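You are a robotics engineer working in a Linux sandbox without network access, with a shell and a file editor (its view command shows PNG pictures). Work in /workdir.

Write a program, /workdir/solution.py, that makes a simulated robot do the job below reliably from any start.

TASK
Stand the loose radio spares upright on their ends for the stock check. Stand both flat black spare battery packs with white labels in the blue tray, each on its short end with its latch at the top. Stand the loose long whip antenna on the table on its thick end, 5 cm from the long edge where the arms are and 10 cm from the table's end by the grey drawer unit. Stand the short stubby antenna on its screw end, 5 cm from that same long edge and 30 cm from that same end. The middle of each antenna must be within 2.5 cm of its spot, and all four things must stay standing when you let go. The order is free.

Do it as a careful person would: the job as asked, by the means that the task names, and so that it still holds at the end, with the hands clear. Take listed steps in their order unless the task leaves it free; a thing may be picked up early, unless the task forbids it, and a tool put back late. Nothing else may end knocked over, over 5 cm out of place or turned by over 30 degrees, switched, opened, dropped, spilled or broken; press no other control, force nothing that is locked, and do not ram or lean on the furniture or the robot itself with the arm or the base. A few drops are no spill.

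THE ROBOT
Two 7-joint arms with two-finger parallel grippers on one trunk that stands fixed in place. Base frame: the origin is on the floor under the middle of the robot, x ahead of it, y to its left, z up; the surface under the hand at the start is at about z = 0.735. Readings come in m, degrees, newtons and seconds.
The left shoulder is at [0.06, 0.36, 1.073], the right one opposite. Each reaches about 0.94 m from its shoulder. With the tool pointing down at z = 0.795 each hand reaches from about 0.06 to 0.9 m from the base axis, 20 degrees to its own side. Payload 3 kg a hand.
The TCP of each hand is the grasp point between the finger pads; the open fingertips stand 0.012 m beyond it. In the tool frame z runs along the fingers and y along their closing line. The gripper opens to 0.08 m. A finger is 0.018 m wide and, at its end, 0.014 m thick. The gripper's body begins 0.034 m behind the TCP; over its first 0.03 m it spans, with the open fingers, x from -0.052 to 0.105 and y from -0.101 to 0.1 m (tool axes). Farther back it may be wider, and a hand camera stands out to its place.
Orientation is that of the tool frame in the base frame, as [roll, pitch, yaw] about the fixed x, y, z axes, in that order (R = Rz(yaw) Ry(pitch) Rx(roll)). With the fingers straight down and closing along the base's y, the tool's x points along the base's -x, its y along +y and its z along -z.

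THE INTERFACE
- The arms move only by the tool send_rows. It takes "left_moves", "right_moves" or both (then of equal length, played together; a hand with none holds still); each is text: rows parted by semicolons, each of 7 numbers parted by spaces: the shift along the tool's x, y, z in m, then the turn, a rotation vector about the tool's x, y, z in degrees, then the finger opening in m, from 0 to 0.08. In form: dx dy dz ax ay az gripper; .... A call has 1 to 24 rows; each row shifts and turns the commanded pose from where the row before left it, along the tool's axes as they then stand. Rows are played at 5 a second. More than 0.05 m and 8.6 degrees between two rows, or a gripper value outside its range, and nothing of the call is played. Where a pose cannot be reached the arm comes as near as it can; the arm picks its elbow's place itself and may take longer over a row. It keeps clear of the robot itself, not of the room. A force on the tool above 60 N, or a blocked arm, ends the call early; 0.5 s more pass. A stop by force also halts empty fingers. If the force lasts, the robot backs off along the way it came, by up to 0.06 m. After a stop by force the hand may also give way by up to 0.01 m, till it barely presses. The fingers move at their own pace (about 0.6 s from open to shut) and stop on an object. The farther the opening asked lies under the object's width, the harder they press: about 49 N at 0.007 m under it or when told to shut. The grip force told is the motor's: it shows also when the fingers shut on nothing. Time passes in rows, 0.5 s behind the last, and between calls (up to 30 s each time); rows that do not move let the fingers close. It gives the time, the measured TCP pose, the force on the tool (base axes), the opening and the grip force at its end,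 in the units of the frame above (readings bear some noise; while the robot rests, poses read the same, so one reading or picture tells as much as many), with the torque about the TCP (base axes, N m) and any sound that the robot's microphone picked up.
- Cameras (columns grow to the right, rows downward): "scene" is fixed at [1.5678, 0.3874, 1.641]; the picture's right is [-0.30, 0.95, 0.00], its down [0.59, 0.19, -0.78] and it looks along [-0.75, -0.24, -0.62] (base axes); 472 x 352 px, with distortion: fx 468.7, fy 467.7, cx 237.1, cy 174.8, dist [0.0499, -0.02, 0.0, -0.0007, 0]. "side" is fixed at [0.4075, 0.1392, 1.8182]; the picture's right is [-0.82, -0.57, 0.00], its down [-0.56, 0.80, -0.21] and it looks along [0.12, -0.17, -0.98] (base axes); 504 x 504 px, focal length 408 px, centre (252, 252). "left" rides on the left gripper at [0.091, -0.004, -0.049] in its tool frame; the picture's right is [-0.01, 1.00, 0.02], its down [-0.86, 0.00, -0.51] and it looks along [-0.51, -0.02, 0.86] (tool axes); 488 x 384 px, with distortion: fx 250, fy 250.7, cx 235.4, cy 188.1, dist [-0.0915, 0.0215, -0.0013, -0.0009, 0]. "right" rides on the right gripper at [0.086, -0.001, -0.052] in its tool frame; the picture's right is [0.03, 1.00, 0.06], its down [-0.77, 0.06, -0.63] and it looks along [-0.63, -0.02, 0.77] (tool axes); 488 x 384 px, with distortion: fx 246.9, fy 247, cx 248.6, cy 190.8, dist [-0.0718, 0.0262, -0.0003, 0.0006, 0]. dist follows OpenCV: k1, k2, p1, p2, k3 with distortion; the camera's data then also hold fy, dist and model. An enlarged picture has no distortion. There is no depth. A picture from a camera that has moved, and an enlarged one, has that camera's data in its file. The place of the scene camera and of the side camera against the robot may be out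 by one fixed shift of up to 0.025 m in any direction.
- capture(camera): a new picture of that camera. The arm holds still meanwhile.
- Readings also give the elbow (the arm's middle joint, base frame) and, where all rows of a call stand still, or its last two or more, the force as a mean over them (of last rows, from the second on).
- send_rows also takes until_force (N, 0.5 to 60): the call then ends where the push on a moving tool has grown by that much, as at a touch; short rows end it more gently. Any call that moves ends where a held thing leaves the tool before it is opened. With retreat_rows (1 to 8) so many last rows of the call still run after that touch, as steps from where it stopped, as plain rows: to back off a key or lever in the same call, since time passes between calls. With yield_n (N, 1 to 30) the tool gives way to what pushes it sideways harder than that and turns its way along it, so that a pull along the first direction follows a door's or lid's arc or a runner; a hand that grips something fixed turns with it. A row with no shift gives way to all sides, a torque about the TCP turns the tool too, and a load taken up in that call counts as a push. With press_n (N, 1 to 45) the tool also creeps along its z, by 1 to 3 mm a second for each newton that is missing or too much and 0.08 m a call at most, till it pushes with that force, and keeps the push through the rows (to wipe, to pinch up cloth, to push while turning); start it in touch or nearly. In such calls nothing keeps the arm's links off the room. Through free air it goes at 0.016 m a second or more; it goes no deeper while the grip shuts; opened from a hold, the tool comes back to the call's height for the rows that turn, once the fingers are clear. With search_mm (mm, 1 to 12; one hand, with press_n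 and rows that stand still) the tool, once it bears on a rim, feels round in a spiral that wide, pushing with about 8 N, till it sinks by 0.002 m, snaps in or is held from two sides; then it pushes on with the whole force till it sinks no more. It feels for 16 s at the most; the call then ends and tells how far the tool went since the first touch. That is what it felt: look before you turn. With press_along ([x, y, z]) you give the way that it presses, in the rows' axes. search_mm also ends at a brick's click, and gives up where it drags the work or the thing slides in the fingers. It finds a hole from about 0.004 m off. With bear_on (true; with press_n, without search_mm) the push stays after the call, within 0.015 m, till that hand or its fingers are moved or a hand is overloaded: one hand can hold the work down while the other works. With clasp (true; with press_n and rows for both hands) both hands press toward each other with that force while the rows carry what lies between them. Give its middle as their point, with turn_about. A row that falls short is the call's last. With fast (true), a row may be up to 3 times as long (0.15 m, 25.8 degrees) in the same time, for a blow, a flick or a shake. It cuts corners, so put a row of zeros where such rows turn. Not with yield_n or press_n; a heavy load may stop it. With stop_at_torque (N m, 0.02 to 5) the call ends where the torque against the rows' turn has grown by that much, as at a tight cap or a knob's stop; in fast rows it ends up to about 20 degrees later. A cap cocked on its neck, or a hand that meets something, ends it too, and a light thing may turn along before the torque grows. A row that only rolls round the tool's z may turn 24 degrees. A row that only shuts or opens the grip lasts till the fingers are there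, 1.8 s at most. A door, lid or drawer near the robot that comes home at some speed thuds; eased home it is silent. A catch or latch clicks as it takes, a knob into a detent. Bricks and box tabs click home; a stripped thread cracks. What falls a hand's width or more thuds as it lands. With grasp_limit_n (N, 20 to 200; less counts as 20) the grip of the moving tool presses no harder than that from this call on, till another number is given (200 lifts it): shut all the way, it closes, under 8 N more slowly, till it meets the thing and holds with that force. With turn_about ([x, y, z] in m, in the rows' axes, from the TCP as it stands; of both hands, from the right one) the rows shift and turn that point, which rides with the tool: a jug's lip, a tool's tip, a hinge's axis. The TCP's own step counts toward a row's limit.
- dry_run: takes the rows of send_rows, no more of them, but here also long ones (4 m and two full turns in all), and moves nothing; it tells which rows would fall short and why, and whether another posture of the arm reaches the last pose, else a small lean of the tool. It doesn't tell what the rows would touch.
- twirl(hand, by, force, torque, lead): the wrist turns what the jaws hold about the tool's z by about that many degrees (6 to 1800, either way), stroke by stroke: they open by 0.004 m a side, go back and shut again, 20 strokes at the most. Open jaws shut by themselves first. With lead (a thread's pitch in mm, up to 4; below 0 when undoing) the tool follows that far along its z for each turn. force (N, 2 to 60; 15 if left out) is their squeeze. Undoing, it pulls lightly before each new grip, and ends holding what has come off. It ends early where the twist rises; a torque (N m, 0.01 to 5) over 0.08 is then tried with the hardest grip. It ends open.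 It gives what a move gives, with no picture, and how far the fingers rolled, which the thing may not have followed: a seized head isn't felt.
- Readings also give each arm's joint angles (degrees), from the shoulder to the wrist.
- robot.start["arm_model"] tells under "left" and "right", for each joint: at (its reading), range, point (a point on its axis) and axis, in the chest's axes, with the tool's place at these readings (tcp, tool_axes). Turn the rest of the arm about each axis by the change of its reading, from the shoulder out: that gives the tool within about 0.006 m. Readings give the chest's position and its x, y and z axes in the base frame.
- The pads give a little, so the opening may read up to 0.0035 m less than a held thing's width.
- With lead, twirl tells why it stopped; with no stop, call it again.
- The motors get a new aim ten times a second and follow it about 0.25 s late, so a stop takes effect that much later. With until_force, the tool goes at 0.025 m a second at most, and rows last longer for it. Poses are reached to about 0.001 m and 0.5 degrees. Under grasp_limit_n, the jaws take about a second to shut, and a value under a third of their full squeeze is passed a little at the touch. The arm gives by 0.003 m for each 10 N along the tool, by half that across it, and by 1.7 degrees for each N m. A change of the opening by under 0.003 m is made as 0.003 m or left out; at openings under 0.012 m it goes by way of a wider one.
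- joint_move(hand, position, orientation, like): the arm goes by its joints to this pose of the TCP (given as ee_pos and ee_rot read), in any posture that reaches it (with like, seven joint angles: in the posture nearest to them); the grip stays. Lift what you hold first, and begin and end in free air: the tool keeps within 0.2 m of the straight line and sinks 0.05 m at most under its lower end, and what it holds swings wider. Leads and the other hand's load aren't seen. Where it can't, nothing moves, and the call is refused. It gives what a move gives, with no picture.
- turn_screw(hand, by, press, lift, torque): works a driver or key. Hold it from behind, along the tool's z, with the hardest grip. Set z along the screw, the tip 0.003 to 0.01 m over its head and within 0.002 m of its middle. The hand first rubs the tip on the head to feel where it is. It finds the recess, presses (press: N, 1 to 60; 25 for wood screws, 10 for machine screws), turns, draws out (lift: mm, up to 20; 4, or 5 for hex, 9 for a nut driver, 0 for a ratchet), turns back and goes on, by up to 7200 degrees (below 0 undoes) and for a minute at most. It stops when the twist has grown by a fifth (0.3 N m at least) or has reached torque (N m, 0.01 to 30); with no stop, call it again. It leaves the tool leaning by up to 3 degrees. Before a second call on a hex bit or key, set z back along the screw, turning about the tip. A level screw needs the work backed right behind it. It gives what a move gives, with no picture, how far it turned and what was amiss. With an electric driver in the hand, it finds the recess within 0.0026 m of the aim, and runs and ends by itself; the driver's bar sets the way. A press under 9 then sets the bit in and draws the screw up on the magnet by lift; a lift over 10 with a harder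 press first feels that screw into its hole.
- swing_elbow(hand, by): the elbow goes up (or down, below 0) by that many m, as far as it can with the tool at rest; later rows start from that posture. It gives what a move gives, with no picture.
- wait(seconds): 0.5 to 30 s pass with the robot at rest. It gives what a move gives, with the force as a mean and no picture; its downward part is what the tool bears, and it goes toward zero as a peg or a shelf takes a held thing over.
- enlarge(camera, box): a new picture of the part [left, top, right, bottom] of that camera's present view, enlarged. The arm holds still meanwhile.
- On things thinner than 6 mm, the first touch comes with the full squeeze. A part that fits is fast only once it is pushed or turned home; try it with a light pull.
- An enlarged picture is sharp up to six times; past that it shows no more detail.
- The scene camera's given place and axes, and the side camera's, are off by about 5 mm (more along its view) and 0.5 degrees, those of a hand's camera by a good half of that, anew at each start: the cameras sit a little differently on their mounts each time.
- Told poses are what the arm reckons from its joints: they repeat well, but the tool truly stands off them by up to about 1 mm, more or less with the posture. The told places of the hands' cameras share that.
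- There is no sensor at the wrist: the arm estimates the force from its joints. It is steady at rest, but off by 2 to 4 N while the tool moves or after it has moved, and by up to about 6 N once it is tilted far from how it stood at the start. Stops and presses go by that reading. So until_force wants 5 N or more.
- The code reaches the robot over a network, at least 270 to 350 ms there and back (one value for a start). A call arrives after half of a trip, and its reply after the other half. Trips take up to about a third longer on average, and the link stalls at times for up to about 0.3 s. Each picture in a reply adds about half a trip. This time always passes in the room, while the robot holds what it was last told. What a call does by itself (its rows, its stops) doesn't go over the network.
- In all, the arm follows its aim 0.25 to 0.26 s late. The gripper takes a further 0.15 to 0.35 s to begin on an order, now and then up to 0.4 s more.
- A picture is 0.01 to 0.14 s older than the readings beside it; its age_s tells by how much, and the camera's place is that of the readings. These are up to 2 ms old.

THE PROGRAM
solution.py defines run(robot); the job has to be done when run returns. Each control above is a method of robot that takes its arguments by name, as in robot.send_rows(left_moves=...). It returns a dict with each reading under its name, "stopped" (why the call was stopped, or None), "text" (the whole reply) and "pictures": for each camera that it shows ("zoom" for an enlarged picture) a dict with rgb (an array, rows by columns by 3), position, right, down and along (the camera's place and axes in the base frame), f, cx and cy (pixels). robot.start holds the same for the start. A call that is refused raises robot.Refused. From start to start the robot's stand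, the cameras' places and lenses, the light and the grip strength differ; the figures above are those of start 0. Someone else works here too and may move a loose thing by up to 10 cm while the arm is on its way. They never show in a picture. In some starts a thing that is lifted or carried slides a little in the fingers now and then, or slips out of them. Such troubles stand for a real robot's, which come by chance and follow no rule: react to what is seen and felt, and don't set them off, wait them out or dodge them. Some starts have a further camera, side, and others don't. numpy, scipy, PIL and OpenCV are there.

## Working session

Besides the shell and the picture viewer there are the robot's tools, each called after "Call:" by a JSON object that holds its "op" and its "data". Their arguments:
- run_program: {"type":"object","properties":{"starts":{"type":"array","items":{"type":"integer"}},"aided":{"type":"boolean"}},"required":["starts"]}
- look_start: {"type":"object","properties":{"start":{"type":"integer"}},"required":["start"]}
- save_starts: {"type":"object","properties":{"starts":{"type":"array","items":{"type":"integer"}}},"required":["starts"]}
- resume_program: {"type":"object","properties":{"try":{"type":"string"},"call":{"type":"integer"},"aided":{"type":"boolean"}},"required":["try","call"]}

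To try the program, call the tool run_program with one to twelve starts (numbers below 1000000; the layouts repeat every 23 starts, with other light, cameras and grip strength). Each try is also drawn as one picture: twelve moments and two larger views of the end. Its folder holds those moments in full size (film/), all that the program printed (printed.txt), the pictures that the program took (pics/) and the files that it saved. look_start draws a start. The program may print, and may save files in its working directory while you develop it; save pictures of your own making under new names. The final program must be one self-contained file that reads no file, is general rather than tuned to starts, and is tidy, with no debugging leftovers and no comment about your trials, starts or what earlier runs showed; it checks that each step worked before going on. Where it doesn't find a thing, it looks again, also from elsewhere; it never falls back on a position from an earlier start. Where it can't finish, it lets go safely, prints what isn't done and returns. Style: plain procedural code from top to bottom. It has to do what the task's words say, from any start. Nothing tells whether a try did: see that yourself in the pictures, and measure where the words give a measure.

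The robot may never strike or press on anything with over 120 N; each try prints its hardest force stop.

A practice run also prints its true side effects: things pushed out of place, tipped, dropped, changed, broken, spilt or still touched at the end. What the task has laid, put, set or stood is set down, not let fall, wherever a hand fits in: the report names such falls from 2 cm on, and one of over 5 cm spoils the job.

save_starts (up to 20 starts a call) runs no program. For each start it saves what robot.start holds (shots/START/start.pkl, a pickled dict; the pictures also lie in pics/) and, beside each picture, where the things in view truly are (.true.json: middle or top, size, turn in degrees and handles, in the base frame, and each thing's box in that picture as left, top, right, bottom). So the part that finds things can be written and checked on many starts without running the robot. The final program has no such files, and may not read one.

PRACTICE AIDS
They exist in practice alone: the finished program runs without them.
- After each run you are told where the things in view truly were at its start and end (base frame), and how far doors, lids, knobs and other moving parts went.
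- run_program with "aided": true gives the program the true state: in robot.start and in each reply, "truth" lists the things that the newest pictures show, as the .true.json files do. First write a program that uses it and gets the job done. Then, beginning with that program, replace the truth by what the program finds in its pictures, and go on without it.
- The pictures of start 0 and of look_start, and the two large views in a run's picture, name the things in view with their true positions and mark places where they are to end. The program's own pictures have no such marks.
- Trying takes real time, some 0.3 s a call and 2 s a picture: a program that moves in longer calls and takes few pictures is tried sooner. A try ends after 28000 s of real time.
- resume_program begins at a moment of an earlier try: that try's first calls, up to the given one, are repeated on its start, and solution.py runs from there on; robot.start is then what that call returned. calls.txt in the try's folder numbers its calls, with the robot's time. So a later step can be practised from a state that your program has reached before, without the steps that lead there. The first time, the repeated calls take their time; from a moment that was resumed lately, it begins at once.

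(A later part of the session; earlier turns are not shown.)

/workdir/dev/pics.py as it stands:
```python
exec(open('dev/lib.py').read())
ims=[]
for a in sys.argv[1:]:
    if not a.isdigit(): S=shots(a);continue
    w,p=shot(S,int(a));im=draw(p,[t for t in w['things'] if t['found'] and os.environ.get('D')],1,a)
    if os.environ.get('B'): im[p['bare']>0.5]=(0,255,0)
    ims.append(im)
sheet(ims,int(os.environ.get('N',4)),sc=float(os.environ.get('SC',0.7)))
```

Call:
{"op": "run_program", "data": {"starts": [3,4,5,6,7,8,9,10]}}

```text
start 3: the program ran to its end; ended at 465 s after 261 calls; force stops 0; side effects: none; picture: runs/013_start3/film.png
truly, at the start (base frame, m): whip antenna middle [0.44, -0.157, 0.716], turned -42.0 degrees; long table front strip top [0.729, 0.262, 0.71], turned -132.0 degrees; stubby antenna middle [0.568, -0.05, 0.718], turned -132.0 degrees; spare battery middle [0.702, 0.104, 0.718], turned -132.0 degrees; spares tray floor top [0.742, 0.342, 0.713], turned -42.0 degrees; spare battery middle [0.645, 0.025, 0.718], turned -132.0 degrees; desk charger middle [0.663, -0.148, 0.742], turned -132.0 degrees; charger lead plug middle [0.696, -0.269, 0.716], turned -112.0 degrees; charger lead plug middle [0.773, -0.107, 0.778], turned -132.0 degrees; radio twenty-one emergency button middle [0.724, -0.446, 0.849], slid to -0.0 (shut 0.0, open 0.001); whip antenna middle [0.743, -0.443, 0.956], turned -132.0 degrees; radio twenty-one channel knob middle [0.719, -0.463, 0.857], turned to 0.0 degrees (shut 0.0, open 200.0); charger lead middle [0.792, -0.288, 0.719]; desk charger middle [0.747, -0.053, 0.742], turned -132.0 degrees; radio middle [0.728, -0.468, 0.779], turned -132.0 degrees; radio twenty-one talk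 button middle [0.706, -0.482, 0.791], slid to -0.0 (shut 0.0, open 0.001)
truly, at the end (base frame, m): whip antenna middle [0.3, -0.096, 0.818], turned -116.0 degrees; long table front strip top [0.729, 0.262, 0.71], turned -132.0 degrees; stubby antenna middle [0.433, 0.051, 0.758], turned 177.0 degrees; spare battery middle [0.677, 0.298, 0.749], turned -120.0 degrees; spares tray floor top [0.742, 0.342, 0.713], turned -42.0 degrees; spare battery middle [0.752, 0.387, 0.749], turned -151.0 degrees; whip antenna middle [0.743, -0.443, 0.956], turned -132.0 degrees; radio twenty-one volume knob middle [0.704, -0.484, 0.855], turned to 0.0 degrees (shut 0.0, open 240.0)
truly, parts that move: radio twenty-one emergency button slides from 0 (shut) to 1 (open) mm: -0 at the start, -0 to -0 on the way, -0 at the end; radio twenty-one channel knob turns from 0 (shut) to 200 (open) degrees: 0 at the start, 0 to 0 on the way, 0 at the end; radio twenty-one talk button slides from 0 (shut) to 1 (open) mm: -0 at the start, -0 to -0 on the way, -0 at the end; spare battery three latch turns from 0 (shut) to 25 (open) degrees: -0 at the start, -0 to -0 on the way, -0 at the end; spare battery one latch turns from 0 (shut) to 25 (open) degrees: -0 at the start, -0 to -0 on the way, -0 at the end; erase key slides from 0 (shut) to 2 (open) mm: -0 at the start, -0 to -0 on the way, -0 at the end; load key slides from 0 (shut) to 2 (open) mm: -0 at the start, -0 to -0 on the way, -0 at the end; read key slides from 0 (shut) to 2 (open) mm: -0 at the start, -0 to -0 on the way, -0 at the end

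start 4: the program ran to its end; ended at 509 s after 281 calls; force stops 0; side effects: none; picture: runs/013_start4/film.png
truly, at the start (base frame, m): whip antenna middle [0.41, -0.254, 0.727], turned -51.0 degrees; long table front strip top [0.763, 0.113, 0.721], turned -141.0 degrees; stubby antenna middle [0.553, -0.169, 0.728], turned -141.0 degrees; spare battery middle [0.711, -0.039, 0.728], turned -141.0 degrees; spares tray floor top [0.789, 0.19, 0.724], turned -51.0 degrees; spare battery middle [0.642, -0.108, 0.728], turned -141.0 degrees; whip antenna middle [0.663, -0.586, 0.967], turned -141.0 degrees; desk charger middle [0.568, -0.283, 0.752], turned -99.0 degrees; radio twenty-one emergency button middle [0.644, -0.585, 0.86], slid to -0.0 (shut 0.0, open 0.001); radio twenty-one channel knob middle [0.636, -0.601, 0.868], turned to 0.0 degrees (shut 0.0, open 200.0); charger lead plug middle [0.625, -0.422, 0.727], turned -118.0 degrees; radio twenty-one volume knob middle [0.618, -0.62, 0.866], turned to 0.0 degrees (shut 0.0, open 240.0); charger lead plug middle [0.746, -0.258, 0.789], turned -141.0 degrees; radio twenty-one talk button middle [0.62, -0.618, 0.802], slid to -0.0 (shut 0.0, open 0.001); radio middle [0.643, -0.608, 0.79], turned -141.0 degrees; charger lead middle [0.725, -0.449, 0.729]
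truly, at the end (base frame, m): whip antenna middle [0.278, -0.176, 0.829], turned -131.0 degrees; long table front strip top [0.763, 0.113, 0.721], turned -141.0 degrees; stubby antenna middle [0.434, -0.048, 0.768], turned 170.0 degrees; spare battery middle [0.833, 0.258, 0.76], turned -148.0 degrees; spares tray floor top [0.789, 0.19, 0.724], turned -51.0 degrees; spare battery middle [0.717, 0.163, 0.76], turned -149.0 degrees; whip antenna middle [0.663, -0.586, 0.967], turned -141.0 degrees; radio twenty-one volume knob middle [0.618, -0.62, 0.866], turned to 0.0 degrees (shut 0.0, open 240.0); radio twenty-one channel knob middle [0.636, -0.601, 0.868], turned to 0.0 degrees (shut 0.0, open 200.0); radio twenty-one talk button middle [0.62, -0.618, 0.802], slid to -0.0 (shut 0.0, open 0.001)
truly, parts that move: radio twenty-one emergency button slides from 0 (shut) to 1 (open) mm: -0 at the start, -0 to -0 on the way, -0 at the end; radio twenty-one channel knob turns from 0 (shut) to 200 (open) degrees: 0 at the start, 0 to 0 on the way, 0 at the end; radio twenty-one volume knob turns from 0 (shut) to 240 (open) degrees: 0 at the start, 0 to 0 on the way, 0 at the end; radio twenty-one talk button slides from 0 (shut) to 1 (open) mm: -0 at the start, -0 to -0 on the way, -0 at the end; spare battery three latch turns from 0 (shut) to 25 (open) degrees: -0 at the start, -0 to -0 on the way, -0 at the end; spare battery one latch turns from 0 (shut) to 25 (open) degrees: -0 at the start, -0 to -0 on the way, -0 at the end; erase key slides from 0 (shut) to 2 (open) mm: -0 at the start, -0 to -0 on the way, -0 at the end; load key slides from 0 (shut) to 2 (open) mm: -0 at the start, -0 to -0 on the way, -0 at the end

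start 5: the program ran to its end; ended at 509 s after 275 calls; force stops 0; side effects: none; picture: runs/013_start5/film.png
truly, at the start (base frame, m): whip antenna middle [0.48, -0.151, 0.726], turned -42.0 degrees; long table front strip top [0.773, 0.269, 0.719], turned -132.0 degrees; stubby antenna middle [0.609, -0.045, 0.727], turned -132.0 degrees; spare battery middle [0.745, 0.11, 0.727], turned -132.0 degrees; spares tray floor top [0.786, 0.35, 0.722], turned -42.0 degrees; spare battery middle [0.687, 0.03, 0.727], turned -132.0 degrees; charger lead plug middle [0.68, -0.217, 0.725], turned -153.0 degrees; desk charger middle [0.705, -0.143, 0.751], turned -132.0 degrees; charger lead middle [0.768, -0.287, 0.728]; charger lead plug middle [0.815, -0.102, 0.788], turned -132.0 degrees; spare battery three latch middle [0.718, 0.002, 0.722], turned to -0.0 degrees (shut 0.0, open 25.0); whip antenna middle [0.784, -0.441, 0.968], turned -132.0 degrees; radio twenty-one channel knob middle [0.76, -0.461, 0.868], turned to 0.0 degrees (shut 0.0, open 200.0); radio twenty-one volume knob middle [0.745, -0.482, 0.865], turned to 0.0 degrees (shut 0.0, open 240.0); desk charger middle [0.79, -0.048, 0.751], turned -132.0 degrees; radio twenty-one talk button middle [0.746, -0.48, 0.801], slid to -0.0 (shut 0.0, open 0.001)
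truly, at the end (base frame, m): whip antenna middle [0.334, -0.097, 0.829], turned -133.0 degrees; long table front strip top [0.773, 0.269, 0.719], turned -132.0 degrees; stubby antenna middle [0.474, 0.049, 0.767], turned -134.0 degrees; spare battery middle [0.798, 0.398, 0.759], turned -150.0 degrees; spares tray floor top [0.786, 0.35, 0.722], turned -42.0 degrees; spare battery middle [0.719, 0.31, 0.759], turned -120.0 degrees
truly, parts that move: spare battery three latch turns from 0 (shut) to 25 (open) degrees: -0 at the start, -0 to -0 on the way, -0 at the end; radio twenty-one channel knob turns from 0 (shut) to 200 (open) degrees: 0 at the start, 0 to 0 on the way, 0 at the end; radio twenty-one volume knob turns from 0 (shut) to 240 (open) degrees: 0 at the start, 0 to 0 on the way, 0 at the end; radio twenty-one talk button slides from 0 (shut) to 1 (open) mm: -0 at the start, -0 to -0 on the way, -0 at the end; spare battery one latch turns from 0 (shut) to 25 (open) degrees: -0 at the start, -0 to -0 on the way, -0 at the end; erase key slides from 0 (shut) to 2 (open) mm: -0 at the start, -0 to -0 on the way, -0 at the end; load key slides from 0 (shut) to 2 (open) mm: -0 at the start, -0 to -0 on the way, -0 at the end; read key slides from 0 (shut) to 2 (open) mm: -0 at the start, -0 to -0 on the way, -0 at the end

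start 6: the program ran to its end; ended at 548 s after 296 calls; force stops 0; side effects: none; picture: runs/013_start6/film.png
truly, at the start (base frame, m): whip antenna middle [0.648, -0.253, 0.748], turned -6.0 degrees; long table front strip top [0.636, 0.27, 0.742], turned -96.0 degrees; stubby antenna middle [0.69, -0.087, 0.749], turned -96.0 degrees; spare battery middle [0.709, 0.122, 0.749], turned -96.0 degrees; spares tray floor top [0.598, 0.344, 0.745], turned -6.0 degrees; spare battery middle [0.709, 0.022, 0.749], turned -96.0 degrees; spares tray middle [0.598, 0.344, 0.754], turned -6.0 degrees; load key middle [0.805, 0.223, 0.775], slid to -0.0 (shut 0.0, open 0.002); read key middle [0.809, 0.269, 0.775], slid to -0.0 (shut 0.0, open 0.002); erase key middle [0.8, 0.177, 0.775], slid to -0.0 (shut 0.0, open 0.002); charger lead plug middle [0.828, -0.204, 0.748], turned -82.0 degrees; spare battery one latch middle [0.751, 0.118, 0.744], turned to -0.0 degrees (shut 0.0, open 25.0); storage key middle [0.822, 0.396, 0.775], slid to -0.0 (shut 0.0, open 0.002); programming dock middle [0.872, 0.216, 0.765], turned -96.0 degrees; desk charger middle [0.828, -0.111, 0.774], turned -96.0 degrees; charge key middle [0.827, 0.442, 0.775], slid to -0.0 (shut 0.0, open 0.002)
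truly, at the end (base frame, m): whip antenna middle [0.499, -0.292, 0.852], turned -58.0 degrees; long table front strip top [0.636, 0.27, 0.742], turned -96.0 degrees; stubby antenna middle [0.515, -0.095, 0.79], turned 177.0 degrees; spare battery middle [0.615, 0.386, 0.782], turned -25.0 degrees; spares tray floor top [0.598, 0.344, 0.745], turned -6.0 degrees; spare battery middle [0.564, 0.269, 0.782], turned -90.0 degrees; spare battery one latch middle [0.617, 0.391, 0.824], turned to -0.0 degrees (shut 0.0, open 25.0)
truly, parts that move: load key slides from 0 (shut) to 2 (open) mm: -0 at the start, -0 to -0 on the way, -0 at the end; read key slides from 0 (shut) to 2 (open) mm: -0 at the start, -0 to -0 on the way, -0 at the end; erase key slides from 0 (shut) to 2 (open) mm: -0 at the start, -0 to -0 on the way, -0 at the end; spare battery one latch turns from 0 (shut) to 25 (open) degrees: -0 at the start, -0 to -0 on the way, -0 at the end; storage key slides from 0 (shut) to 2 (open) mm: -0 at the start, -0 to -0 on the way, -0 at the end; charge key slides from 0 (shut) to 2 (open) mm: -0 at the start, -0 to -0 on the way, -0 at the end; spare battery three latch turns from 0 (shut) to 25 (open) degrees: -0 at the start, -0 to -0 on the way, -0 at the end; test key slides from 0 (shut) to 2 (open) mm: -0 at the start, -0 to -0 on the way, -0 at the end

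start 7: the program ran to its end; ended at 2055 s after 1080 calls; force stops 0; side effects: none; picture: runs/013_start7/film.png
truly, at the start (base frame, m): whip antenna middle [0.489, -0.169, 0.73], turned -39.0 degrees; long table front strip top [0.762, 0.263, 0.724], turned -129.0 degrees; stubby antenna middle [0.613, -0.057, 0.731], turned -129.0 degrees; spare battery middle [0.741, 0.103, 0.731], turned -129.0 degrees; spares tray floor top [0.771, 0.344, 0.727], turned -39.0 degrees; spare battery middle [0.687, 0.021, 0.731], turned -129.0 degrees; desk charger middle [0.656, -0.162, 0.755], turned -94.0 degrees; spares tray middle [0.771, 0.344, 0.736], turned -39.0 degrees; charger lead plug middle [0.765, -0.219, 0.73], turned -144.0 degrees; whip antenna middle [0.805, -0.443, 0.971], turned -129.0 degrees; radio twenty-one channel knob middle [0.782, -0.464, 0.871], turned to 0.0 degrees (shut 0.0, open 200.0); radio twenty-one volume knob middle [0.768, -0.486, 0.869], turned to 0.0 degrees (shut 0.0, open 240.0); radio twenty-one talk button middle [0.77, -0.484, 0.805], slid to -0.0 (shut 0.0, open 0.001); radio middle [0.791, -0.469, 0.793], turned -129.0 degrees; charger lead plug middle [0.82, -0.105, 0.792], turned -129.0 degrees; charger lead middle [0.832, -0.28, 0.732]
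truly, at the end (base frame, m): whip antenna middle [0.344, -0.118, 0.833], turned -120.0 degrees; long table front strip top [0.762, 0.263, 0.724], turned -129.0 degrees; stubby antenna middle [0.472, 0.039, 0.772], turned -120.0 degrees; spare battery middle [0.749, 0.245, 0.745], turned -126.0 degrees; spares tray floor top [0.796, 0.342, 0.727], turned -36.0 degrees; spare battery middle [0.82, 0.378, 0.763], turned -123.0 degrees
truly, parts that move: radio twenty-one channel knob turns from 0 (shut) to 200 (open) degrees: 0 at the start, 0 to 0 on the way, 0 at the end; radio twenty-one volume knob turns from 0 (shut) to 240 (open) degrees: 0 at the start, 0 to 0 on the way, 0 at the end; radio twenty-one talk button slides from 0 (shut) to 1 (open) mm: -0 at the start, -0 to -0 on the way, -0 at the end; spare battery three latch turns from 0 (shut) to 25 (open) degrees: -0 at the start, -0 to -0 on the way, -0 at the end; spare battery one latch turns from 0 (shut) to 25 (open) degrees: -0 at the start, -0 to -0 on the way, -0 at the end; erase key slides from 0 (shut) to 2 (open) mm: -0 at the start, -0 to -0 on the way, -0 at the end; load key slides from 0 (shut) to 2 (open) mm: -0 at the start, -0 to -0 on the way, -0 at the end; read key slides from 0 (shut) to 2 (open) mm: -0 at the start, -0 to -0 on the way, -0 at the end
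Not done: a battery pack is not seen standing in its place.

start 8: the program ran to its end; ended at 1559 s after 955 calls; force stops 0; side effects: none; picture: runs/013_start8/film.png
truly, at the start (base frame, m): whip antenna middle [0.46, -0.09, 0.756], turned -41.0 degrees; long table front strip top [0.754, 0.353, 0.749], turned -131.0 degrees; stubby antenna middle [0.591, 0.024, 0.757], turned -131.0 degrees; spare battery middle [0.728, 0.187, 0.757], turned -131.0 degrees; spares tray floor top [0.765, 0.436, 0.753], turned -41.0 degrees; spare battery middle [0.67, 0.104, 0.757], turned -131.0 degrees; spares tray middle [0.765, 0.436, 0.762], turned -41.0 degrees; spare battery one latch middle [0.761, 0.16, 0.752], turned to -0.0 degrees (shut 0.0, open 25.0); desk charger middle [0.692, -0.076, 0.782], turned -131.0 degrees; erase key middle [0.837, 0.18, 0.783], slid to -0.0 (shut 0.0, open 0.002); load key middle [0.867, 0.216, 0.783], slid to -0.0 (shut 0.0, open 0.002); spare battery three latch middle [0.703, 0.076, 0.752], turned to -0.0 degrees (shut 0.0, open 25.0); charger lead plug middle [0.667, -0.205, 0.755], turned -115.0 degrees; read key middle [0.897, 0.251, 0.783], slid to -0.0 (shut 0.0, open 0.002); charger lead plug middle [0.805, -0.031, 0.82], turned -131.0 degrees; desk charger middle [0.778, 0.024, 0.782], turned -131.0 degrees
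truly, at the end (base frame, m): whip antenna middle [0.314, -0.035, 0.862], turned -124.0 degrees; long table front strip top [0.754, 0.353, 0.749], turned -131.0 degrees; stubby antenna middle [0.444, 0.118, 0.799], turned -72.0 degrees; spare battery middle [0.794, 0.257, 0.757], turned -134.0 degrees; spares tray floor top [0.765, 0.436, 0.753], turned -41.0 degrees; spare battery middle [0.799, 0.514, 0.79], turned -120.0 degrees; radio twenty-one volume knob middle [0.741, -0.425, 0.899], turned to 0.0 degrees (shut 0.0, open 240.0); whip antenna middle [0.781, -0.382, 1.005], turned -131.0 degrees
truly, parts that move: spare battery one latch turns from 0 (shut) to 25 (open) degrees: -0 at the start, -0 to -0 on the way, -0 at the end; erase key slides from 0 (shut) to 2 (open) mm: -0 at the start, -0 to -0 on the way, -0 at the end; load key slides from 0 (shut) to 2 (open) mm: -0 at the start, -0 to -0 on the way, -0 at the end; spare battery three latch turns from 0 (shut) to 25 (open) degrees: -0 at the start, -0 to -0 on the way, -0 at the end; read key slides from 0 (shut) to 2 (open) mm: -0 at the start, -0 to -0 on the way, -0 at the end; radio twenty-one emergency button slides from 0 (shut) to 2 (open) mm: -0 at the start, -0 to -0 on the way, -0 at the end; radio twenty-one volume knob turns from 0 (shut) to 240 (open) degrees: 0 at the start, 0 to 0 on the way, 0 at the end; radio twenty-one channel knob turns from 0 (shut) to 200 (open) degrees: 0 at the start, 0 to 0 on the way, 0 at the end
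Not done: a battery pack is not seen standing in its place.

start 9: the program ran to its end; ended at 448 s after 243 calls; force stops 0; side effects: none; picture: runs/013_start9/film.png
truly, at the start (base frame, m): whip antenna middle [0.482, -0.205, 0.752], turned -44.0 degrees; long table front strip top [0.804, 0.219, 0.746], turned -134.0 degrees; stubby antenna middle [0.621, -0.099, 0.753], turned -134.0 degrees; spare battery middle [0.768, 0.055, 0.753], turned -134.0 degrees; spares tray floor top [0.821, 0.302, 0.749], turned -44.0 degrees; spare battery middle [0.705, -0.025, 0.753], turned -134.0 degrees; charger lead plug middle [0.64, -0.33, 0.752], turned -141.0 degrees; desk charger middle [0.716, -0.206, 0.778], turned -134.0 degrees; whip antenna middle [0.785, -0.518, 1.002], turned -134.0 degrees; radio twenty-one emergency button middle [0.765, -0.52, 0.89], slid to -0.0 (shut 0.0, open 0.002); radio twenty-one channel knob middle [0.759, -0.537, 0.898], turned to 0.0 degrees (shut 0.0, open 200.0); radio twenty-one volume knob middle [0.743, -0.559, 0.896], turned to 0.0 degrees (shut 0.0, open 240.0); charger lead middle [0.775, -0.372, 0.754]; radio twenty-one talk button middle [0.745, -0.557, 0.83], slid to -0.0 (shut 0.0, open 0.002); radio middle [0.768, -0.544, 0.817], turned -134.0 degrees; charger lead plug middle [0.832, -0.168, 0.817], turned -134.0 degrees
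truly, at the end (base frame, m): whip antenna middle [0.337, -0.144, 0.858], turned -140.0 degrees; long table front strip top [0.804, 0.219, 0.746], turned -134.0 degrees; stubby antenna middle [0.479, 0.004, 0.795], turned -124.0 degrees; spare battery middle [0.835, 0.354, 0.786], turned -150.0 degrees; spares tray floor top [0.822, 0.302, 0.749], turned -44.0 degrees; spare battery middle [0.749, 0.269, 0.786], turned -119.0 degrees; whip antenna middle [0.785, -0.518, 1.002], turned -134.0 degrees; radio twenty-one volume knob middle [0.743, -0.559, 0.896], turned to 0.0 degrees (shut 0.0, open 240.0); radio twenty-one channel knob middle [0.759, -0.537, 0.898], turned to 0.0 degrees (shut 0.0, open 200.0)
truly, parts that move: radio twenty-one emergency button slides from 0 (shut) to 2 (open) mm: -0 at the start, -0 to -0 on the way, -0 at the end; radio twenty-one channel knob turns from 0 (shut) to 200 (open) degrees: 0 at the start, 0 to 0 on the way, 0 at the end; radio twenty-one volume knob turns from 0 (shut) to 240 (open) degrees: 0 at the start, 0 to 0 on the way, 0 at the end; radio twenty-one talk button slides from 0 (shut) to 2 (open) mm: -0 at the start, -0 to -0 on the way, -0 at the end; spare battery three latch turns from 0 (shut) to 25 (open) degrees: -0 at the start, -0 to -0 on the way, -0 at the end; spare battery one latch turns from 0 (shut) to 25 (open) degrees: -0 at the start, -0 to -0 on the way, -0 at the end; erase key slides from 0 (shut) to 2 (open) mm: -0 at the start, -0 to -0 on the way, -0 at the end; load key slides from 0 (shut) to 2 (open) mm: -0 at the start, -0 to -0 on the way, -0 at the end

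start 10: the program ran to its end; ended at 671 s after 353 calls; force stops 0; side effects: none; picture: runs/013_start10/film.png
truly, at the start (base frame, m): whip antenna middle [0.448, -0.155, 0.72], turned -44.0 degrees; long table front strip top [0.756, 0.254, 0.714], turned -134.0 degrees; stubby antenna middle [0.581, -0.053, 0.721], turned -134.0 degrees; spare battery middle [0.723, 0.096, 0.721], turned -134.0 degrees; spares tray floor top [0.772, 0.333, 0.716], turned -44.0 degrees; spare battery middle [0.662, 0.019, 0.721], turned -134.0 degrees; charger lead plug middle [0.612, -0.294, 0.719], turned -101.0 degrees; desk charger middle [0.64, -0.165, 0.745], turned -102.0 degrees; whip antenna middle [0.74, -0.455, 0.961], turned -134.0 degrees; radio twenty-one emergency button middle [0.721, -0.457, 0.853], slid to -0.0 (shut 0.0, open 0.001); radio twenty-one channel knob middle [0.715, -0.474, 0.861], turned to 0.0 degrees (shut 0.0, open 200.0); radio twenty-one volume knob middle [0.699, -0.495, 0.859], turned to 0.0 degrees (shut 0.0, open 240.0); charger lead plug middle [0.784, -0.119, 0.781], turned -134.0 degrees; charger lead middle [0.755, -0.302, 0.722]; radio twenty-one talk button middle [0.701, -0.493, 0.795], slid to -0.0 (shut 0.0, open 0.001); radio middle [0.723, -0.48, 0.782], turned -134.0 degrees
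truly, at the end (base frame, m): whip antenna middle [0.309, -0.092, 0.822], turned -124.0 degrees; long table front strip top [0.756, 0.254, 0.714], turned -134.0 degrees; stubby antenna middle [0.448, 0.048, 0.761], turned -138.0 degrees; spare battery middle [0.718, 0.303, 0.753], turned -150.0 degrees; spares tray floor top [0.772, 0.333, 0.716], turned -44.0 degrees; spare battery middle [0.7, 0.094, 0.721], turned -138.0 degrees; whip antenna middle [0.74, -0.455, 0.961], turned -134.0 degrees; radio twenty-one volume knob middle [0.699, -0.495, 0.859], turned to 0.0 degrees (shut 0.0, open 240.0); radio twenty-one channel knob middle [0.715, -0.474, 0.861], turned to 0.0 degrees (shut 0.0, open 200.0)
truly, parts that move: radio twenty-one emergency button slides from 0 (shut) to 1 (open) mm: -0 at the start, -0 to -0 on the way, -0 at the end; radio twenty-one channel knob turns from 0 (shut) to 200 (open) degrees: 0 at the start, 0 to 0 on the way, 0 at the end; radio twenty-one volume knob turns from 0 (shut) to 240 (open) degrees: 0 at the start, 0 to 0 on the way, 0 at the end; radio twenty-one talk button slides from 0 (shut) to 1 (open) mm: -0 at the start, -0 to -0 on the way, -0 at the end; spare battery three latch turns from 0 (shut) to 25 (open) degrees: -0 at the start, -0 to -0 on the way, -0 at the end; spare battery one latch turns from 0 (shut) to 25 (open) degrees: -0 at the start, -0 to -0 on the way, -0 at the end; erase key slides from 0 (shut) to 2 (open) mm: -0 at the start, -0 to -0 on the way, -0 at the end; load key slides from 0 (shut) to 2 (open) mm: -0 at the start, -0 to -0 on the way, -0 at the end
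Not done: a battery pack is not seen standing in its place.
```

```bash
cd /workdir && python3 dev/brief.py '013*'
```

```text
013_start10 survey 
  #7 b@0.53,0.22,90 L0.45/0/1 lay c1.9 SLIP 
  #13 b@0.52,0.21,89 L0.45/0/1 lay c1.8 
  #17 b@0.35,0.10,76 L0.62/35/1 UP c3.0 own(8,0.0,-0.1) blind#23 NOPLAN NUDGE NOTOUCH NOPLAN NUDGE 
  #30 s@0.32,0.22,90 R0.45/0/1 lay c0.6 
  #34 s@0.35,0.10,46 R0.55/42/1 UP c1.8 obs side(0,2.0,0.0) 
  #42 w@0.15,0.19,1 L0.45/12/-1 UP c2.3 blind#46 blind#46 obs survey NOPLAN NUDGE survey NOPLAN NUDGE survey NOPLAN NUDGE 
  END t670.4 b(0.669,0.068,t0) b(0.507,0.202,t90) s(0.300,0.052,t0) w(0.103,0.049,t0)
013_start3 survey 
  #7 b@0.42,0.23,90 L0.45/-15/1 lay c0.9 
  #13 b@0.35,0.10,79 L0.78/35/1 UP c1.5 own(0,-1.9,0.2) 
  #20 b@0.52,0.22,90 L0.45/0/1 lay c0.2 
  #24 b@0.35,0.10,79 L0.78/35/1 UP c2.3 blind#30 
  #31 s@0.32,0.21,91 L0.45/0/1 lay c0.6 
  #35 s@0.36,0.10,109 R0.7/15/-1 UP c1.8 blind#39 blind#39 
  #41 w@0.15,0.19,0 L0.45/12/-1 UP c2.2 blind#45 blind#45 obs unseen#54 
  END t465.0 b(0.767,0.064,t0) b(0.648,0.071,t0) s(0.299,0.053,t0) w(0.103,0.052,t0)
013_start4 survey 
  #7 b@0.52,0.21,90 L0.45/0/1 lay c1.8 
  #11 b@0.35,0.10,159 L0.62/35/1 UP c1.6 SLIP 
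  #18 b@0.36,0.10,158 L0.78/35/1 UP c1.6 own(1,4.3,0.2) 
  #25 b@0.42,0.22,90 L0.3/0/1 lay c2.4 
  #29 b@0.22,0.11,9 L0.78/35/1 UP c2.5 moved#31 nograsp 
  #34 b@0.30,0.13,9 L0.62/35/1 UP c3.8 own(1,2.8,0.2) own(0,1.2,0.0) 
  #41 s@0.32,0.21,90 L0.45/0/1 lay c1.7 
  #45 s@0.22,0.11,159 L0.7/42/1 UP c2.6 
  #53 w@0.15,0.19,0 L0.45/12/-1 UP c2.4 blind#57 blind#57 obs 
  END t509.1 b(0.801,0.061,t0) b(0.655,0.060,t0) s(0.304,0.047,t0) w(0.104,0.051,t0)
013_start5 survey 
  #7 b@0.53,0.22,90 L0.45/0/1 lay c1.9 
  #11 b@0.35,0.10,138 L0.78/35/1 UP c1.6 blind#17 
  #18 b@0.43,0.23,90 R0.45/-15/1 lay c0.8 
  #24 b@0.35,0.10,78 L0.62/35/1 UP c2.0 blind#30 
  #31 s@0.32,0.22,90 R0.45/0/1 lay c0.5 
  #35 s@0.35,0.10,48 R0.7/30/1 UP c1.5 
  #43 s@0.30,0.03,78 t0 R0.7/42/1 UP c0.8 
  #51 w@0.15,0.20,0 L0.45/12/-1 UP c2.2 blind#55 blind#55 
  END t509.2 b(0.774,0.060,t0) b(0.657,0.060,t0) s(0.302,0.056,t0) w(0.099,0.050,t0)
013_start6 survey 
  #7 b@0.53,0.22,90 L0.45/0/-1 lay c2.0 
  #11 b@0.35,0.10,-5 L0.78/45/1 UP c2.8 SLIP 
  #18 b@0.34,0.11,-11 L0.78/45/1 UP c2.6 
  #25 b@0.43,0.23,90 L0.45/-15/1 lay c0.9 
  #29 b@0.35,0.10,84 R0.78/25/1 UP c2.8 blind#35 
  #36 s@0.32,0.22,90 R0.45/0/1 lay c0.4 
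  #40 s@0.35,0.10,145 R0.55/30/1 UP c1.7 SLIP 
  #47 s@0.29,0.10,119 R0.55/30/1 UP c1.5 
  #55 w@0.15,0.20,0 R0.45/24/1 UP c3.9 obs 
  END t547.5 b(0.782,0.103,t0) b(0.659,0.062,t0) s(0.297,0.045,t0) w(0.099,0.048,t0)
013_start7 survey 
  #7 b@0.42,0.23,90 R0.45/-15/1 lay c0.7 
  #11 b@0.35,0.10,81 L0.62/35/1 UP c2.0 SLIP 
  #18 b@0.36,0.09,90 L0.62/35/1 UP c1.7 moved#20 nograsp 
  #23 b@0.32,0.06,88 L0.62/35/1 UP c2.3 own(6,-5.4,-0.2) blind#30 blind#31 blind#32 GIVEUP LAYBACK 
  #35 b@0.31,0.05,88 L0.62/45/1 UP c2.9 blind#41 
  #42 b@0.52,0.21,90 L0.45/0/1 lay c0.3 
  #46 b@0.50,0.10,111 L0.78/35/1 UP c2.3 SLIP 
  #53 b@0.62,0.11,90 t88 L0.6/15/1 lay c2.8 bump@452.1 GIVEUP nograsp 
  #58 b@0.62,0.11,90 t89 L0.6/15/1 lay c2.8 bump@467.4 GIVEUP nograsp 
  #63 b@0.62,0.11,90 t89 L0.6/15/1 lay c3.0 bump@488.6 GIVEUP nograsp 
  #68 b@0.62,0.11,90 t89 L0.6/15/1 lay c2.9 bump@509.8 GIVEUP nograsp 
  #73 b@0.62,0.11,90 t89 L0.6/15/1 lay c3.0 bump@526.8 GIVEUP nograsp 
  #78 b@0.62,0.11,90 t89 L0.6/15/1 lay c3.1 bump@549.8 GIVEUP nograsp 
  #85 b@0.62,0.11,90 t89 L0.6/15/1 lay c3.2 bump@569.0 GIVEUP nograsp 
  #92 b@0.62,0.11,89 t89 L0.6/15/1 lay c3.1 bump@592.3 GIVEUP nograsp 
  #99 b@0.62,0.11,89 t89 L0.6/15/1 lay c3.4 bump@615.5 GIVEUP nograsp 
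  #106 b@0.62,0.11,89 t89 L0.6/15/1 lay c3.3 bump@644.4 GIVEUP nograsp 
  #111 s@0.32,0.21,90 R0.45/0/1 lay c0.5 
  #115 s@0.35,0.10,51 R0.55/42/1 UP c1.8 
  #123 w@0.15,0.19,0 L0.33/12/-1 UP c2.2 blind#127 blind#127 survey 
  #138 b@0.62,0.11,89 t89 L0.45/15/1 lay c4.1 bump@890.6 GIVEUP nograsp 
  #145 b@0.62,0.11,89 t89 L0.6/15/1 lay c3.6 bump@917.2 GIVEUP nograsp 
  #152 b@0.62,0.11,89 t89 L0.6/15/1 lay c3.5 bump@943.1 GIVEUP nograsp 
  #159 b@0.62,0.11,89 t89 L0.6/15/1 lay c3.5 bump@974.7 GIVEUP nograsp 
  #166 b@0.62,0.11,89 t89 L0.6/15/1 lay c3.0 bump@1002.0 GIVEUP nograsp 
  #171 b@0.62,0.11,89 t89 L0.6/15/1 lay c3.8 bump@1030.7 GIVEUP nograsp 
  #178 b@0.62,0.11,89 t89 L0.6/15/1 lay c3.5 bump@1060.9 GIVEUP nograsp 
  #183 b@0.62,0.11,89 t89 L0.6/15/1 lay c3.1 bump@1090.1 GIVEUP nograsp 
  #190 b@0.62,0.11,89 t89 L0.6/15/1 lay c3.6 bump@1118.2 GIVEUP nograsp 
  #197 b@0.62,0.12,89 t89 L0.6/15/1 lay c3.3 bump@1150.7 GIVEUP nograsp 
  #204 b@0.62,0.12,88 t89 L0.6/15/1 lay c3.5 bump@1177.0 GIVEUP nograsp 
  #211 b@0.62,0.12,88 t89 L0.6/15/1 lay c4.0 bump@1211.0 GIVEUP nograsp survey 
  #227 b@0.62,0.12,88 t89 L0.45/15/1 lay c3.6 bump@1296.7 GIVEUP nograsp 
  #234 b@0.62,0.12,88 t89 L0.6/15/1 lay c3.7 bump@1326.3 GIVEUP nograsp 
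  #241 b@0.62,0.12,88 t89 L0.6/15/1 lay c3.8 bump@1351.1 GIVEUP nograsp 
  #248 b@0.62,0.12,88 t89 L0.6/15/1 lay c3.7 bump@1381.4 GIVEUP nograsp 
  #255 b@0.62,0.12,88 t89 L0.6/15/-1 lay c4.7 bump@1415.8 GIVEUP nograsp 
  #258 b@0.63,0.12,88 t89 L0.6/15/-1 lay c4.6 bump@1437.4 GIVEUP nograsp 
  #261 b@0.63,0.12,88 t89 L0.6/15/1 lay c3.6 bump@1468.2 GIVEUP nograsp 
  #266 b@0.63,0.12,88 t89 L0.6/15/-1 lay c4.8 bump@1501.3 GIVEUP nograsp 
  #269 b@0.63,0.12,88 t89 L0.6/15/-1 lay c4.9 bump@1523.0 GIVEUP nograsp 
  #272 b@0.63,0.12,88 t89 L0.6/15/-1 lay c5.0 bump@1545.1 GIVEUP nograsp 
  #275 b@0.63,0.12,88 t89 L0.6/15/1 lay c5.3 bump@1579.7 GIVEUP nograsp 
  #282 b@0.63,0.12,88 t89 L0.45/15/-1 lay c5.0 bump@1612.3 GIVEUP nograsp survey 
  #296 b@0.63,0.13,87 t89 L0.45/15/-1 lay c5.3 bump@1702.8 GIVEUP nograsp 
  #299 b@0.63,0.13,87 t89 L0.3/-30/-1 lay c6.3 bump@1740.3 GIVEUP nograsp 
  #302 b@0.63,0.13,87 t89 L0.45/15/1 lay c3.9 bump@1771.8 GIVEUP nograsp 
  #309 b@0.63,0.13,87 t89 L0.45/15/1 lay c4.5 bump@1801.5 GIVEUP nograsp 
  #316 b@0.63,0.13,87 t89 L0.45/15/1 lay c4.6 bump@1834.0 GIVEUP nograsp 
  #323 b@0.63,0.13,87 t89 L0.45/15/1 lay c7.3 bump@1863.6 GIVEUP nograsp 
  #330 b@0.63,0.13,87 t89 L0.45/15/1 lay c7.3 bump@1890.0 GIVEUP nograsp 
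  #337 b@0.63,0.13,87 t89 L0.45/15/1 lay c7.2 bump@1916.6 GIVEUP nograsp 
  #344 b@0.63,0.13,87 t89 L0.45/15/1 lay c7.0 bump@1943.0 GIVEUP nograsp 
  #351 b@0.63,0.13,87 t89 L0.45/15/1 lay c7.1 bump@1969.7 GIVEUP nograsp 
  #358 b@0.63,0.13,87 t89 L0.45/15/1 lay c7.1 bump@1996.3 GIVEUP nograsp 
  #365 b@0.63,0.13,87 t89 L0.45/15/1 lay c7.1 bump@2023.7 GIVEUP nograsp 
  END t2054.4 b(0.785,0.100,t0) b(0.633,0.134,t89) s(0.303,0.051,t0) w(0.100,0.051,t0)
013_start8 survey 
  #7 b@0.54,0.22,90 L0.45/0/1 lay c1.8 replan 
  #10 b@0.63,0.23,93 L0.3/0/1 lay c1.8 moved#13 nograsp 
  #14 b@0.63,0.23,93 L0.3/0/1 lay c1.9 moved#17 nograsp 
  #18 b@0.63,0.23,93 L0.3/0/1 lay c1.9 moved#21 nograsp 
  #22 b@0.63,0.23,93 L0.3/0/1 lay c1.9 moved#25 nograsp 
  #26 b@0.63,0.23,93 L0.3/0/1 lay c1.9 moved#29 nograsp 
  #30 b@0.63,0.23,93 L0.3/0/1 lay c2.1 moved#33 nograsp 
  #34 b@0.63,0.23,93 L0.3/0/1 lay c1.9 moved#37 nograsp 
  #38 b@0.63,0.23,93 L0.3/0/1 lay c1.8 moved#41 nograsp 
  #42 b@0.63,0.23,93 L0.3/0/1 lay c2.0 moved#45 nograsp 
  #46 b@0.63,0.23,93 L0.3/0/1 lay c1.6 moved#49 nograsp 
  #50 b@0.63,0.23,93 L0.3/0/1 lay c1.6 moved#53 nograsp 
  #54 b@0.43,0.23,90 L0.3/0/1 lay c0.9 
  #60 b@0.35,0.10,79 L0.78/35/1 UP c1.6 blind#66 
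  #67 s@0.32,0.22,91 L0.45/0/1 lay c0.6 
  #71 s@0.35,0.10,79 R0.7/15/-1 UP c2.0 blind#75 blind#75 obs 
  #77 w@0.15,0.20,0 L0.45/0/-1 UP c2.5 blind#81 blind#81 obs survey 
  #92 b@0.63,0.23,93 L0.3/0/1 lay c1.9 moved#95 nograsp 
  #96 b@0.63,0.23,93 L0.3/0/1 lay c2.0 moved#99 nograsp 
  #100 b@0.63,0.23,93 L0.3/0/1 lay c1.2 moved#103 nograsp 
  #104 b@0.63,0.23,93 L0.45/0/1 lay c1.9 moved#107 nograsp 
  #108 b@0.63,0.23,93 L0.3/0/1 lay c2.0 moved#111 nograsp 
  #112 b@0.63,0.23,93 L0.3/0/1 lay c1.2 moved#115 nograsp 
  #116 b@0.63,0.23,93 L0.45/0/1 lay c2.0 moved#119 nograsp 
  #120 b@0.63,0.23,93 L0.45/0/1 lay c1.8 moved#123 nograsp 
  #124 b@0.63,0.23,93 L0.3/0/1 lay c1.2 moved#127 nograsp 
  #128 b@0.63,0.23,93 L0.3/0/1 lay c1.1 moved#131 nograsp 
  #132 b@0.63,0.23,93 L0.3/0/1 lay c1.2 moved#135 nograsp 
  #136 b@0.63,0.23,93 L0.45/0/1 lay c2.0 moved#139 nograsp survey 
  #151 b@0.63,0.23,93 L0.3/0/1 lay c1.2 moved#154 nograsp 
  #155 b@0.63,0.23,93 L0.3/0/1 lay c1.2 moved#158 nograsp 
  #159 b@0.63,0.23,93 L0.3/0/1 lay c1.2 moved#162 nograsp 
  #163 b@0.63,0.23,93 L0.3/0/1 lay c2.0 moved#166 nograsp 
  #167 b@0.63,0.23,93 L0.3/0/1 lay c1.2 moved#170 nograsp 
  #171 b@0.63,0.23,93 L0.3/0/1 lay c1.2 moved#174 nograsp 
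  #175 b@0.63,0.23,93 L0.3/0/1 lay c1.2 moved#178 nograsp 
  #179 b@0.63,0.23,93 L0.45/0/1 lay c1.9 moved#182 nograsp 
  #183 b@0.63,0.23,93 L0.3/0/1 lay c2.0 moved#186 nograsp 
  #187 b@0.63,0.23,93 L0.3/0/1 lay c2.0 moved#190 nograsp 
  #191 b@0.63,0.23,93 L0.3/0/1 lay c1.2 moved#194 nograsp 
  #195 b@0.63,0.23,93 L0.3/0/1 lay c1.2 moved#198 nograsp survey 
  #210 b@0.63,0.23,93 L0.3/0/1 lay c1.2 moved#213 nograsp 
  #214 b@0.63,0.23,93 L0.3/0/1 lay c1.2 moved#217 nograsp 
  #218 b@0.63,0.23,93 L0.3/0/1 lay c1.2 moved#221 nograsp 
  #222 b@0.63,0.23,93 L0.3/0/1 lay c2.0 moved#225 nograsp 
  #226 b@0.63,0.23,93 L0.3/0/1 lay c1.9 moved#229 nograsp 
  #230 b@0.63,0.23,93 L0.3/0/1 lay c1.2 moved#233 nograsp 
  #234 b@0.63,0.23,93 L0.3/0/1 lay c1.2 moved#237 nograsp 
  #240 b@0.63,0.23,93 L0.3/0/1 lay c1.2 moved#243 nograsp 
  #244 b@0.63,0.23,93 L0.3/0/1 lay c1.2 moved#247 nograsp 
  #248 b@0.63,0.23,93 L0.3/0/1 lay c2.0 moved#251 nograsp 
  #252 b@0.63,0.23,93 L0.3/0/1 lay c1.9 moved#255 nograsp 
  #256 b@0.63,0.23,93 L0.3/0/1 lay c2.0 moved#259 nograsp 
  END t1559.2 b(0.631,0.227,t90) b(0.830,0.066,t0) s(0.300,0.050,t0) w(0.102,0.050,t0)
013_start9 survey 
  #7 b@0.54,0.22,90 L0.45/0/1 lay c1.9 replan 
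  #10 b@0.61,0.22,91 L0.3/0/1 lay c2.0 
  #16 b@0.35,0.10,165 L0.62/35/1 UP c1.6 blind#22 
  #23 b@0.44,0.23,90 L0.45/-15/1 lay c2.5 
  #29 b@0.22,0.11,15 L0.78/35/1 UP c2.4 blind#35 
  #36 s@0.33,0.22,90 L0.3/0/1 lay c0.6 
  #40 s@0.50,0.10,104 R0.7/15/-1 UP c1.8 blind#44 blind#44 
  #46 w@0.16,0.20,0 L0.45/0/-1 UP c2.2 blind#50 blind#50 
  END t448.0 b(0.797,0.056,t0) b(0.678,0.053,t0) s(0.305,0.049,t0) w(0.100,0.051,t0)
```

```bash
cd /workdir && D=1 N=4 SC=0.66 python3 dev/pics.py '013*t8' 11 12 13 '013*t7' 52 53 54 57 '013*t10' 5 6 24 25 27; grep -n -A22 'plan_move.*None' runs/013_start10/log.txt | head -36 | cut -c1-170
```

```text
91: 211.3 =plan_move (battery [0.431 0.228 0.007] h90 t90.0 f1 m0.80 ) -> None
92- 211.3 slide_clear (battery [0.431 0.228 0.007] h90 t90.0 f1 m0.80 )
93- 228.9   .pic 25 left x1.8
94- 228.9   .pic 26 left x0.9
95- 228.9   .pic 27 left x1.8
96- 228.9   =look_for left (battery [0.425 0.225 0.007] h90 t90.0 f1 m0.67 ) -> True
97- 247.2   =touch_down left 0.032 0 -> False
98- 251.2   .pic 28 left x1.6
99- 251.2   .pic 29 left x0.9
100- 251.2   .pic 30 left x1.9
101- 251.2   =look_for left (battery [0.508 0.2   0.007] h94 t90.0 f1 m0.77 ) -> True
102- 251.2 =slide_clear -> True
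103: 251.2 =plan_move (battery [0.508 0.2   0.007] h94 t90.0 f1 m0.77 ) -> None
104- 251.2 slide_clear (battery [0.508 0.2   0.007] h94 t90.0 f1 m0.77 )
105- 251.2 =slide_clear -> False
106- 251.2 =plan_move (stubby [0.322 0.217 0.007] h90 t91.0 f1 m0.92 ) -> <right (0.45, 0, 1) sw44 up0 c0.6 to[0.318 0.066 0.008]>
107- 251.2 make (stubby [0.322 0.217 0.007] h90 t91.0 f1 m0.92 ) <right (0.45, 0, 1) sw44 up0 c0.6 to[0.318 0.066 0.008]>
108- 280.5   .pic 31 right x2.1
109- 280.5   =look_for right (stubby [0.32  0.218 0.007] h90 t91.0 f1 m0.88 ) -> True
110- 280.5   =approach (stubby [0.32  0.218 0.007] h90 t91.0 f1 m0.88 ) <right (0.45, 0, 1) sw44 up0 c0.6 to[0.318 0.066 0.008]> -> <right (0.45, 0, 1) sw44 up0 c0.0 to[0
111- 280.5   grasp (stubby [0.32  0.218 0.007] h90 t91.0 f1 m0.88 ) <right (0.45, 0, 1) sw44 up0 c0.0 to[0.318 0.066 0.008]>
112- 285.9     .pic 32 right x0.9
113- 285.9     =still_there right (stubby [0.32  0.218 0.007] h90 t91.0 f1 m0.88 ) -> True
114- 291.9     .stop right [0.32  0.213 0.012] [-0.4, -1.8, 1.1] w 0.042 6  row 9 (right hand): touch; the commanded pose now lies on the row's line, as far along as the 
115- 293.0     .pic 33 right x0.9
116- 293.0     =still_there right (stubby [0.32  0.218 0.007] h90 t91.0 f1 m0.88 ) -> True
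117- 295.4   =grasp -> True
118- 304.5   .stop right [0.347 0.097 0.014] [-0.7, -2.0, 1.3] w 0.0119 6  row 8 (right hand): touch; the commanded pose now lies on the row's line, as far along as the t
119- 304.5   let_go right (stubby [0.32  0.218 0.007] h90 t91.0 f1 m0.88 ) (held grip[-0.     0.006  0.043] lean-0.0 yaw-0.2)
120- 312.5     .pic 34 right x2.0
121- 312.5     =look_for right (stubby [0.353 0.098 0.007] h46 t91.0 f1 m0.86 ) -> True
122- 312.5   =let_go -> None
123- 312.5 =make -> None
124- 312.5 =plan_move (stubby [0.353 0.098 0.007] h46 t91.0 f1 m0.86 ) -> <right (0.55, 42, 1) sw-30 up1 c1.8 to[0.3  0.05 0.  ]>
125- 312.5 make (stubby [0.353 0.098 0.007] h46 t91.0 f1 m0.86 ) <right (0.55, 42, 1) sw-30 up1 c1.8 to[0.3  0.05 0.  ]>
--
```

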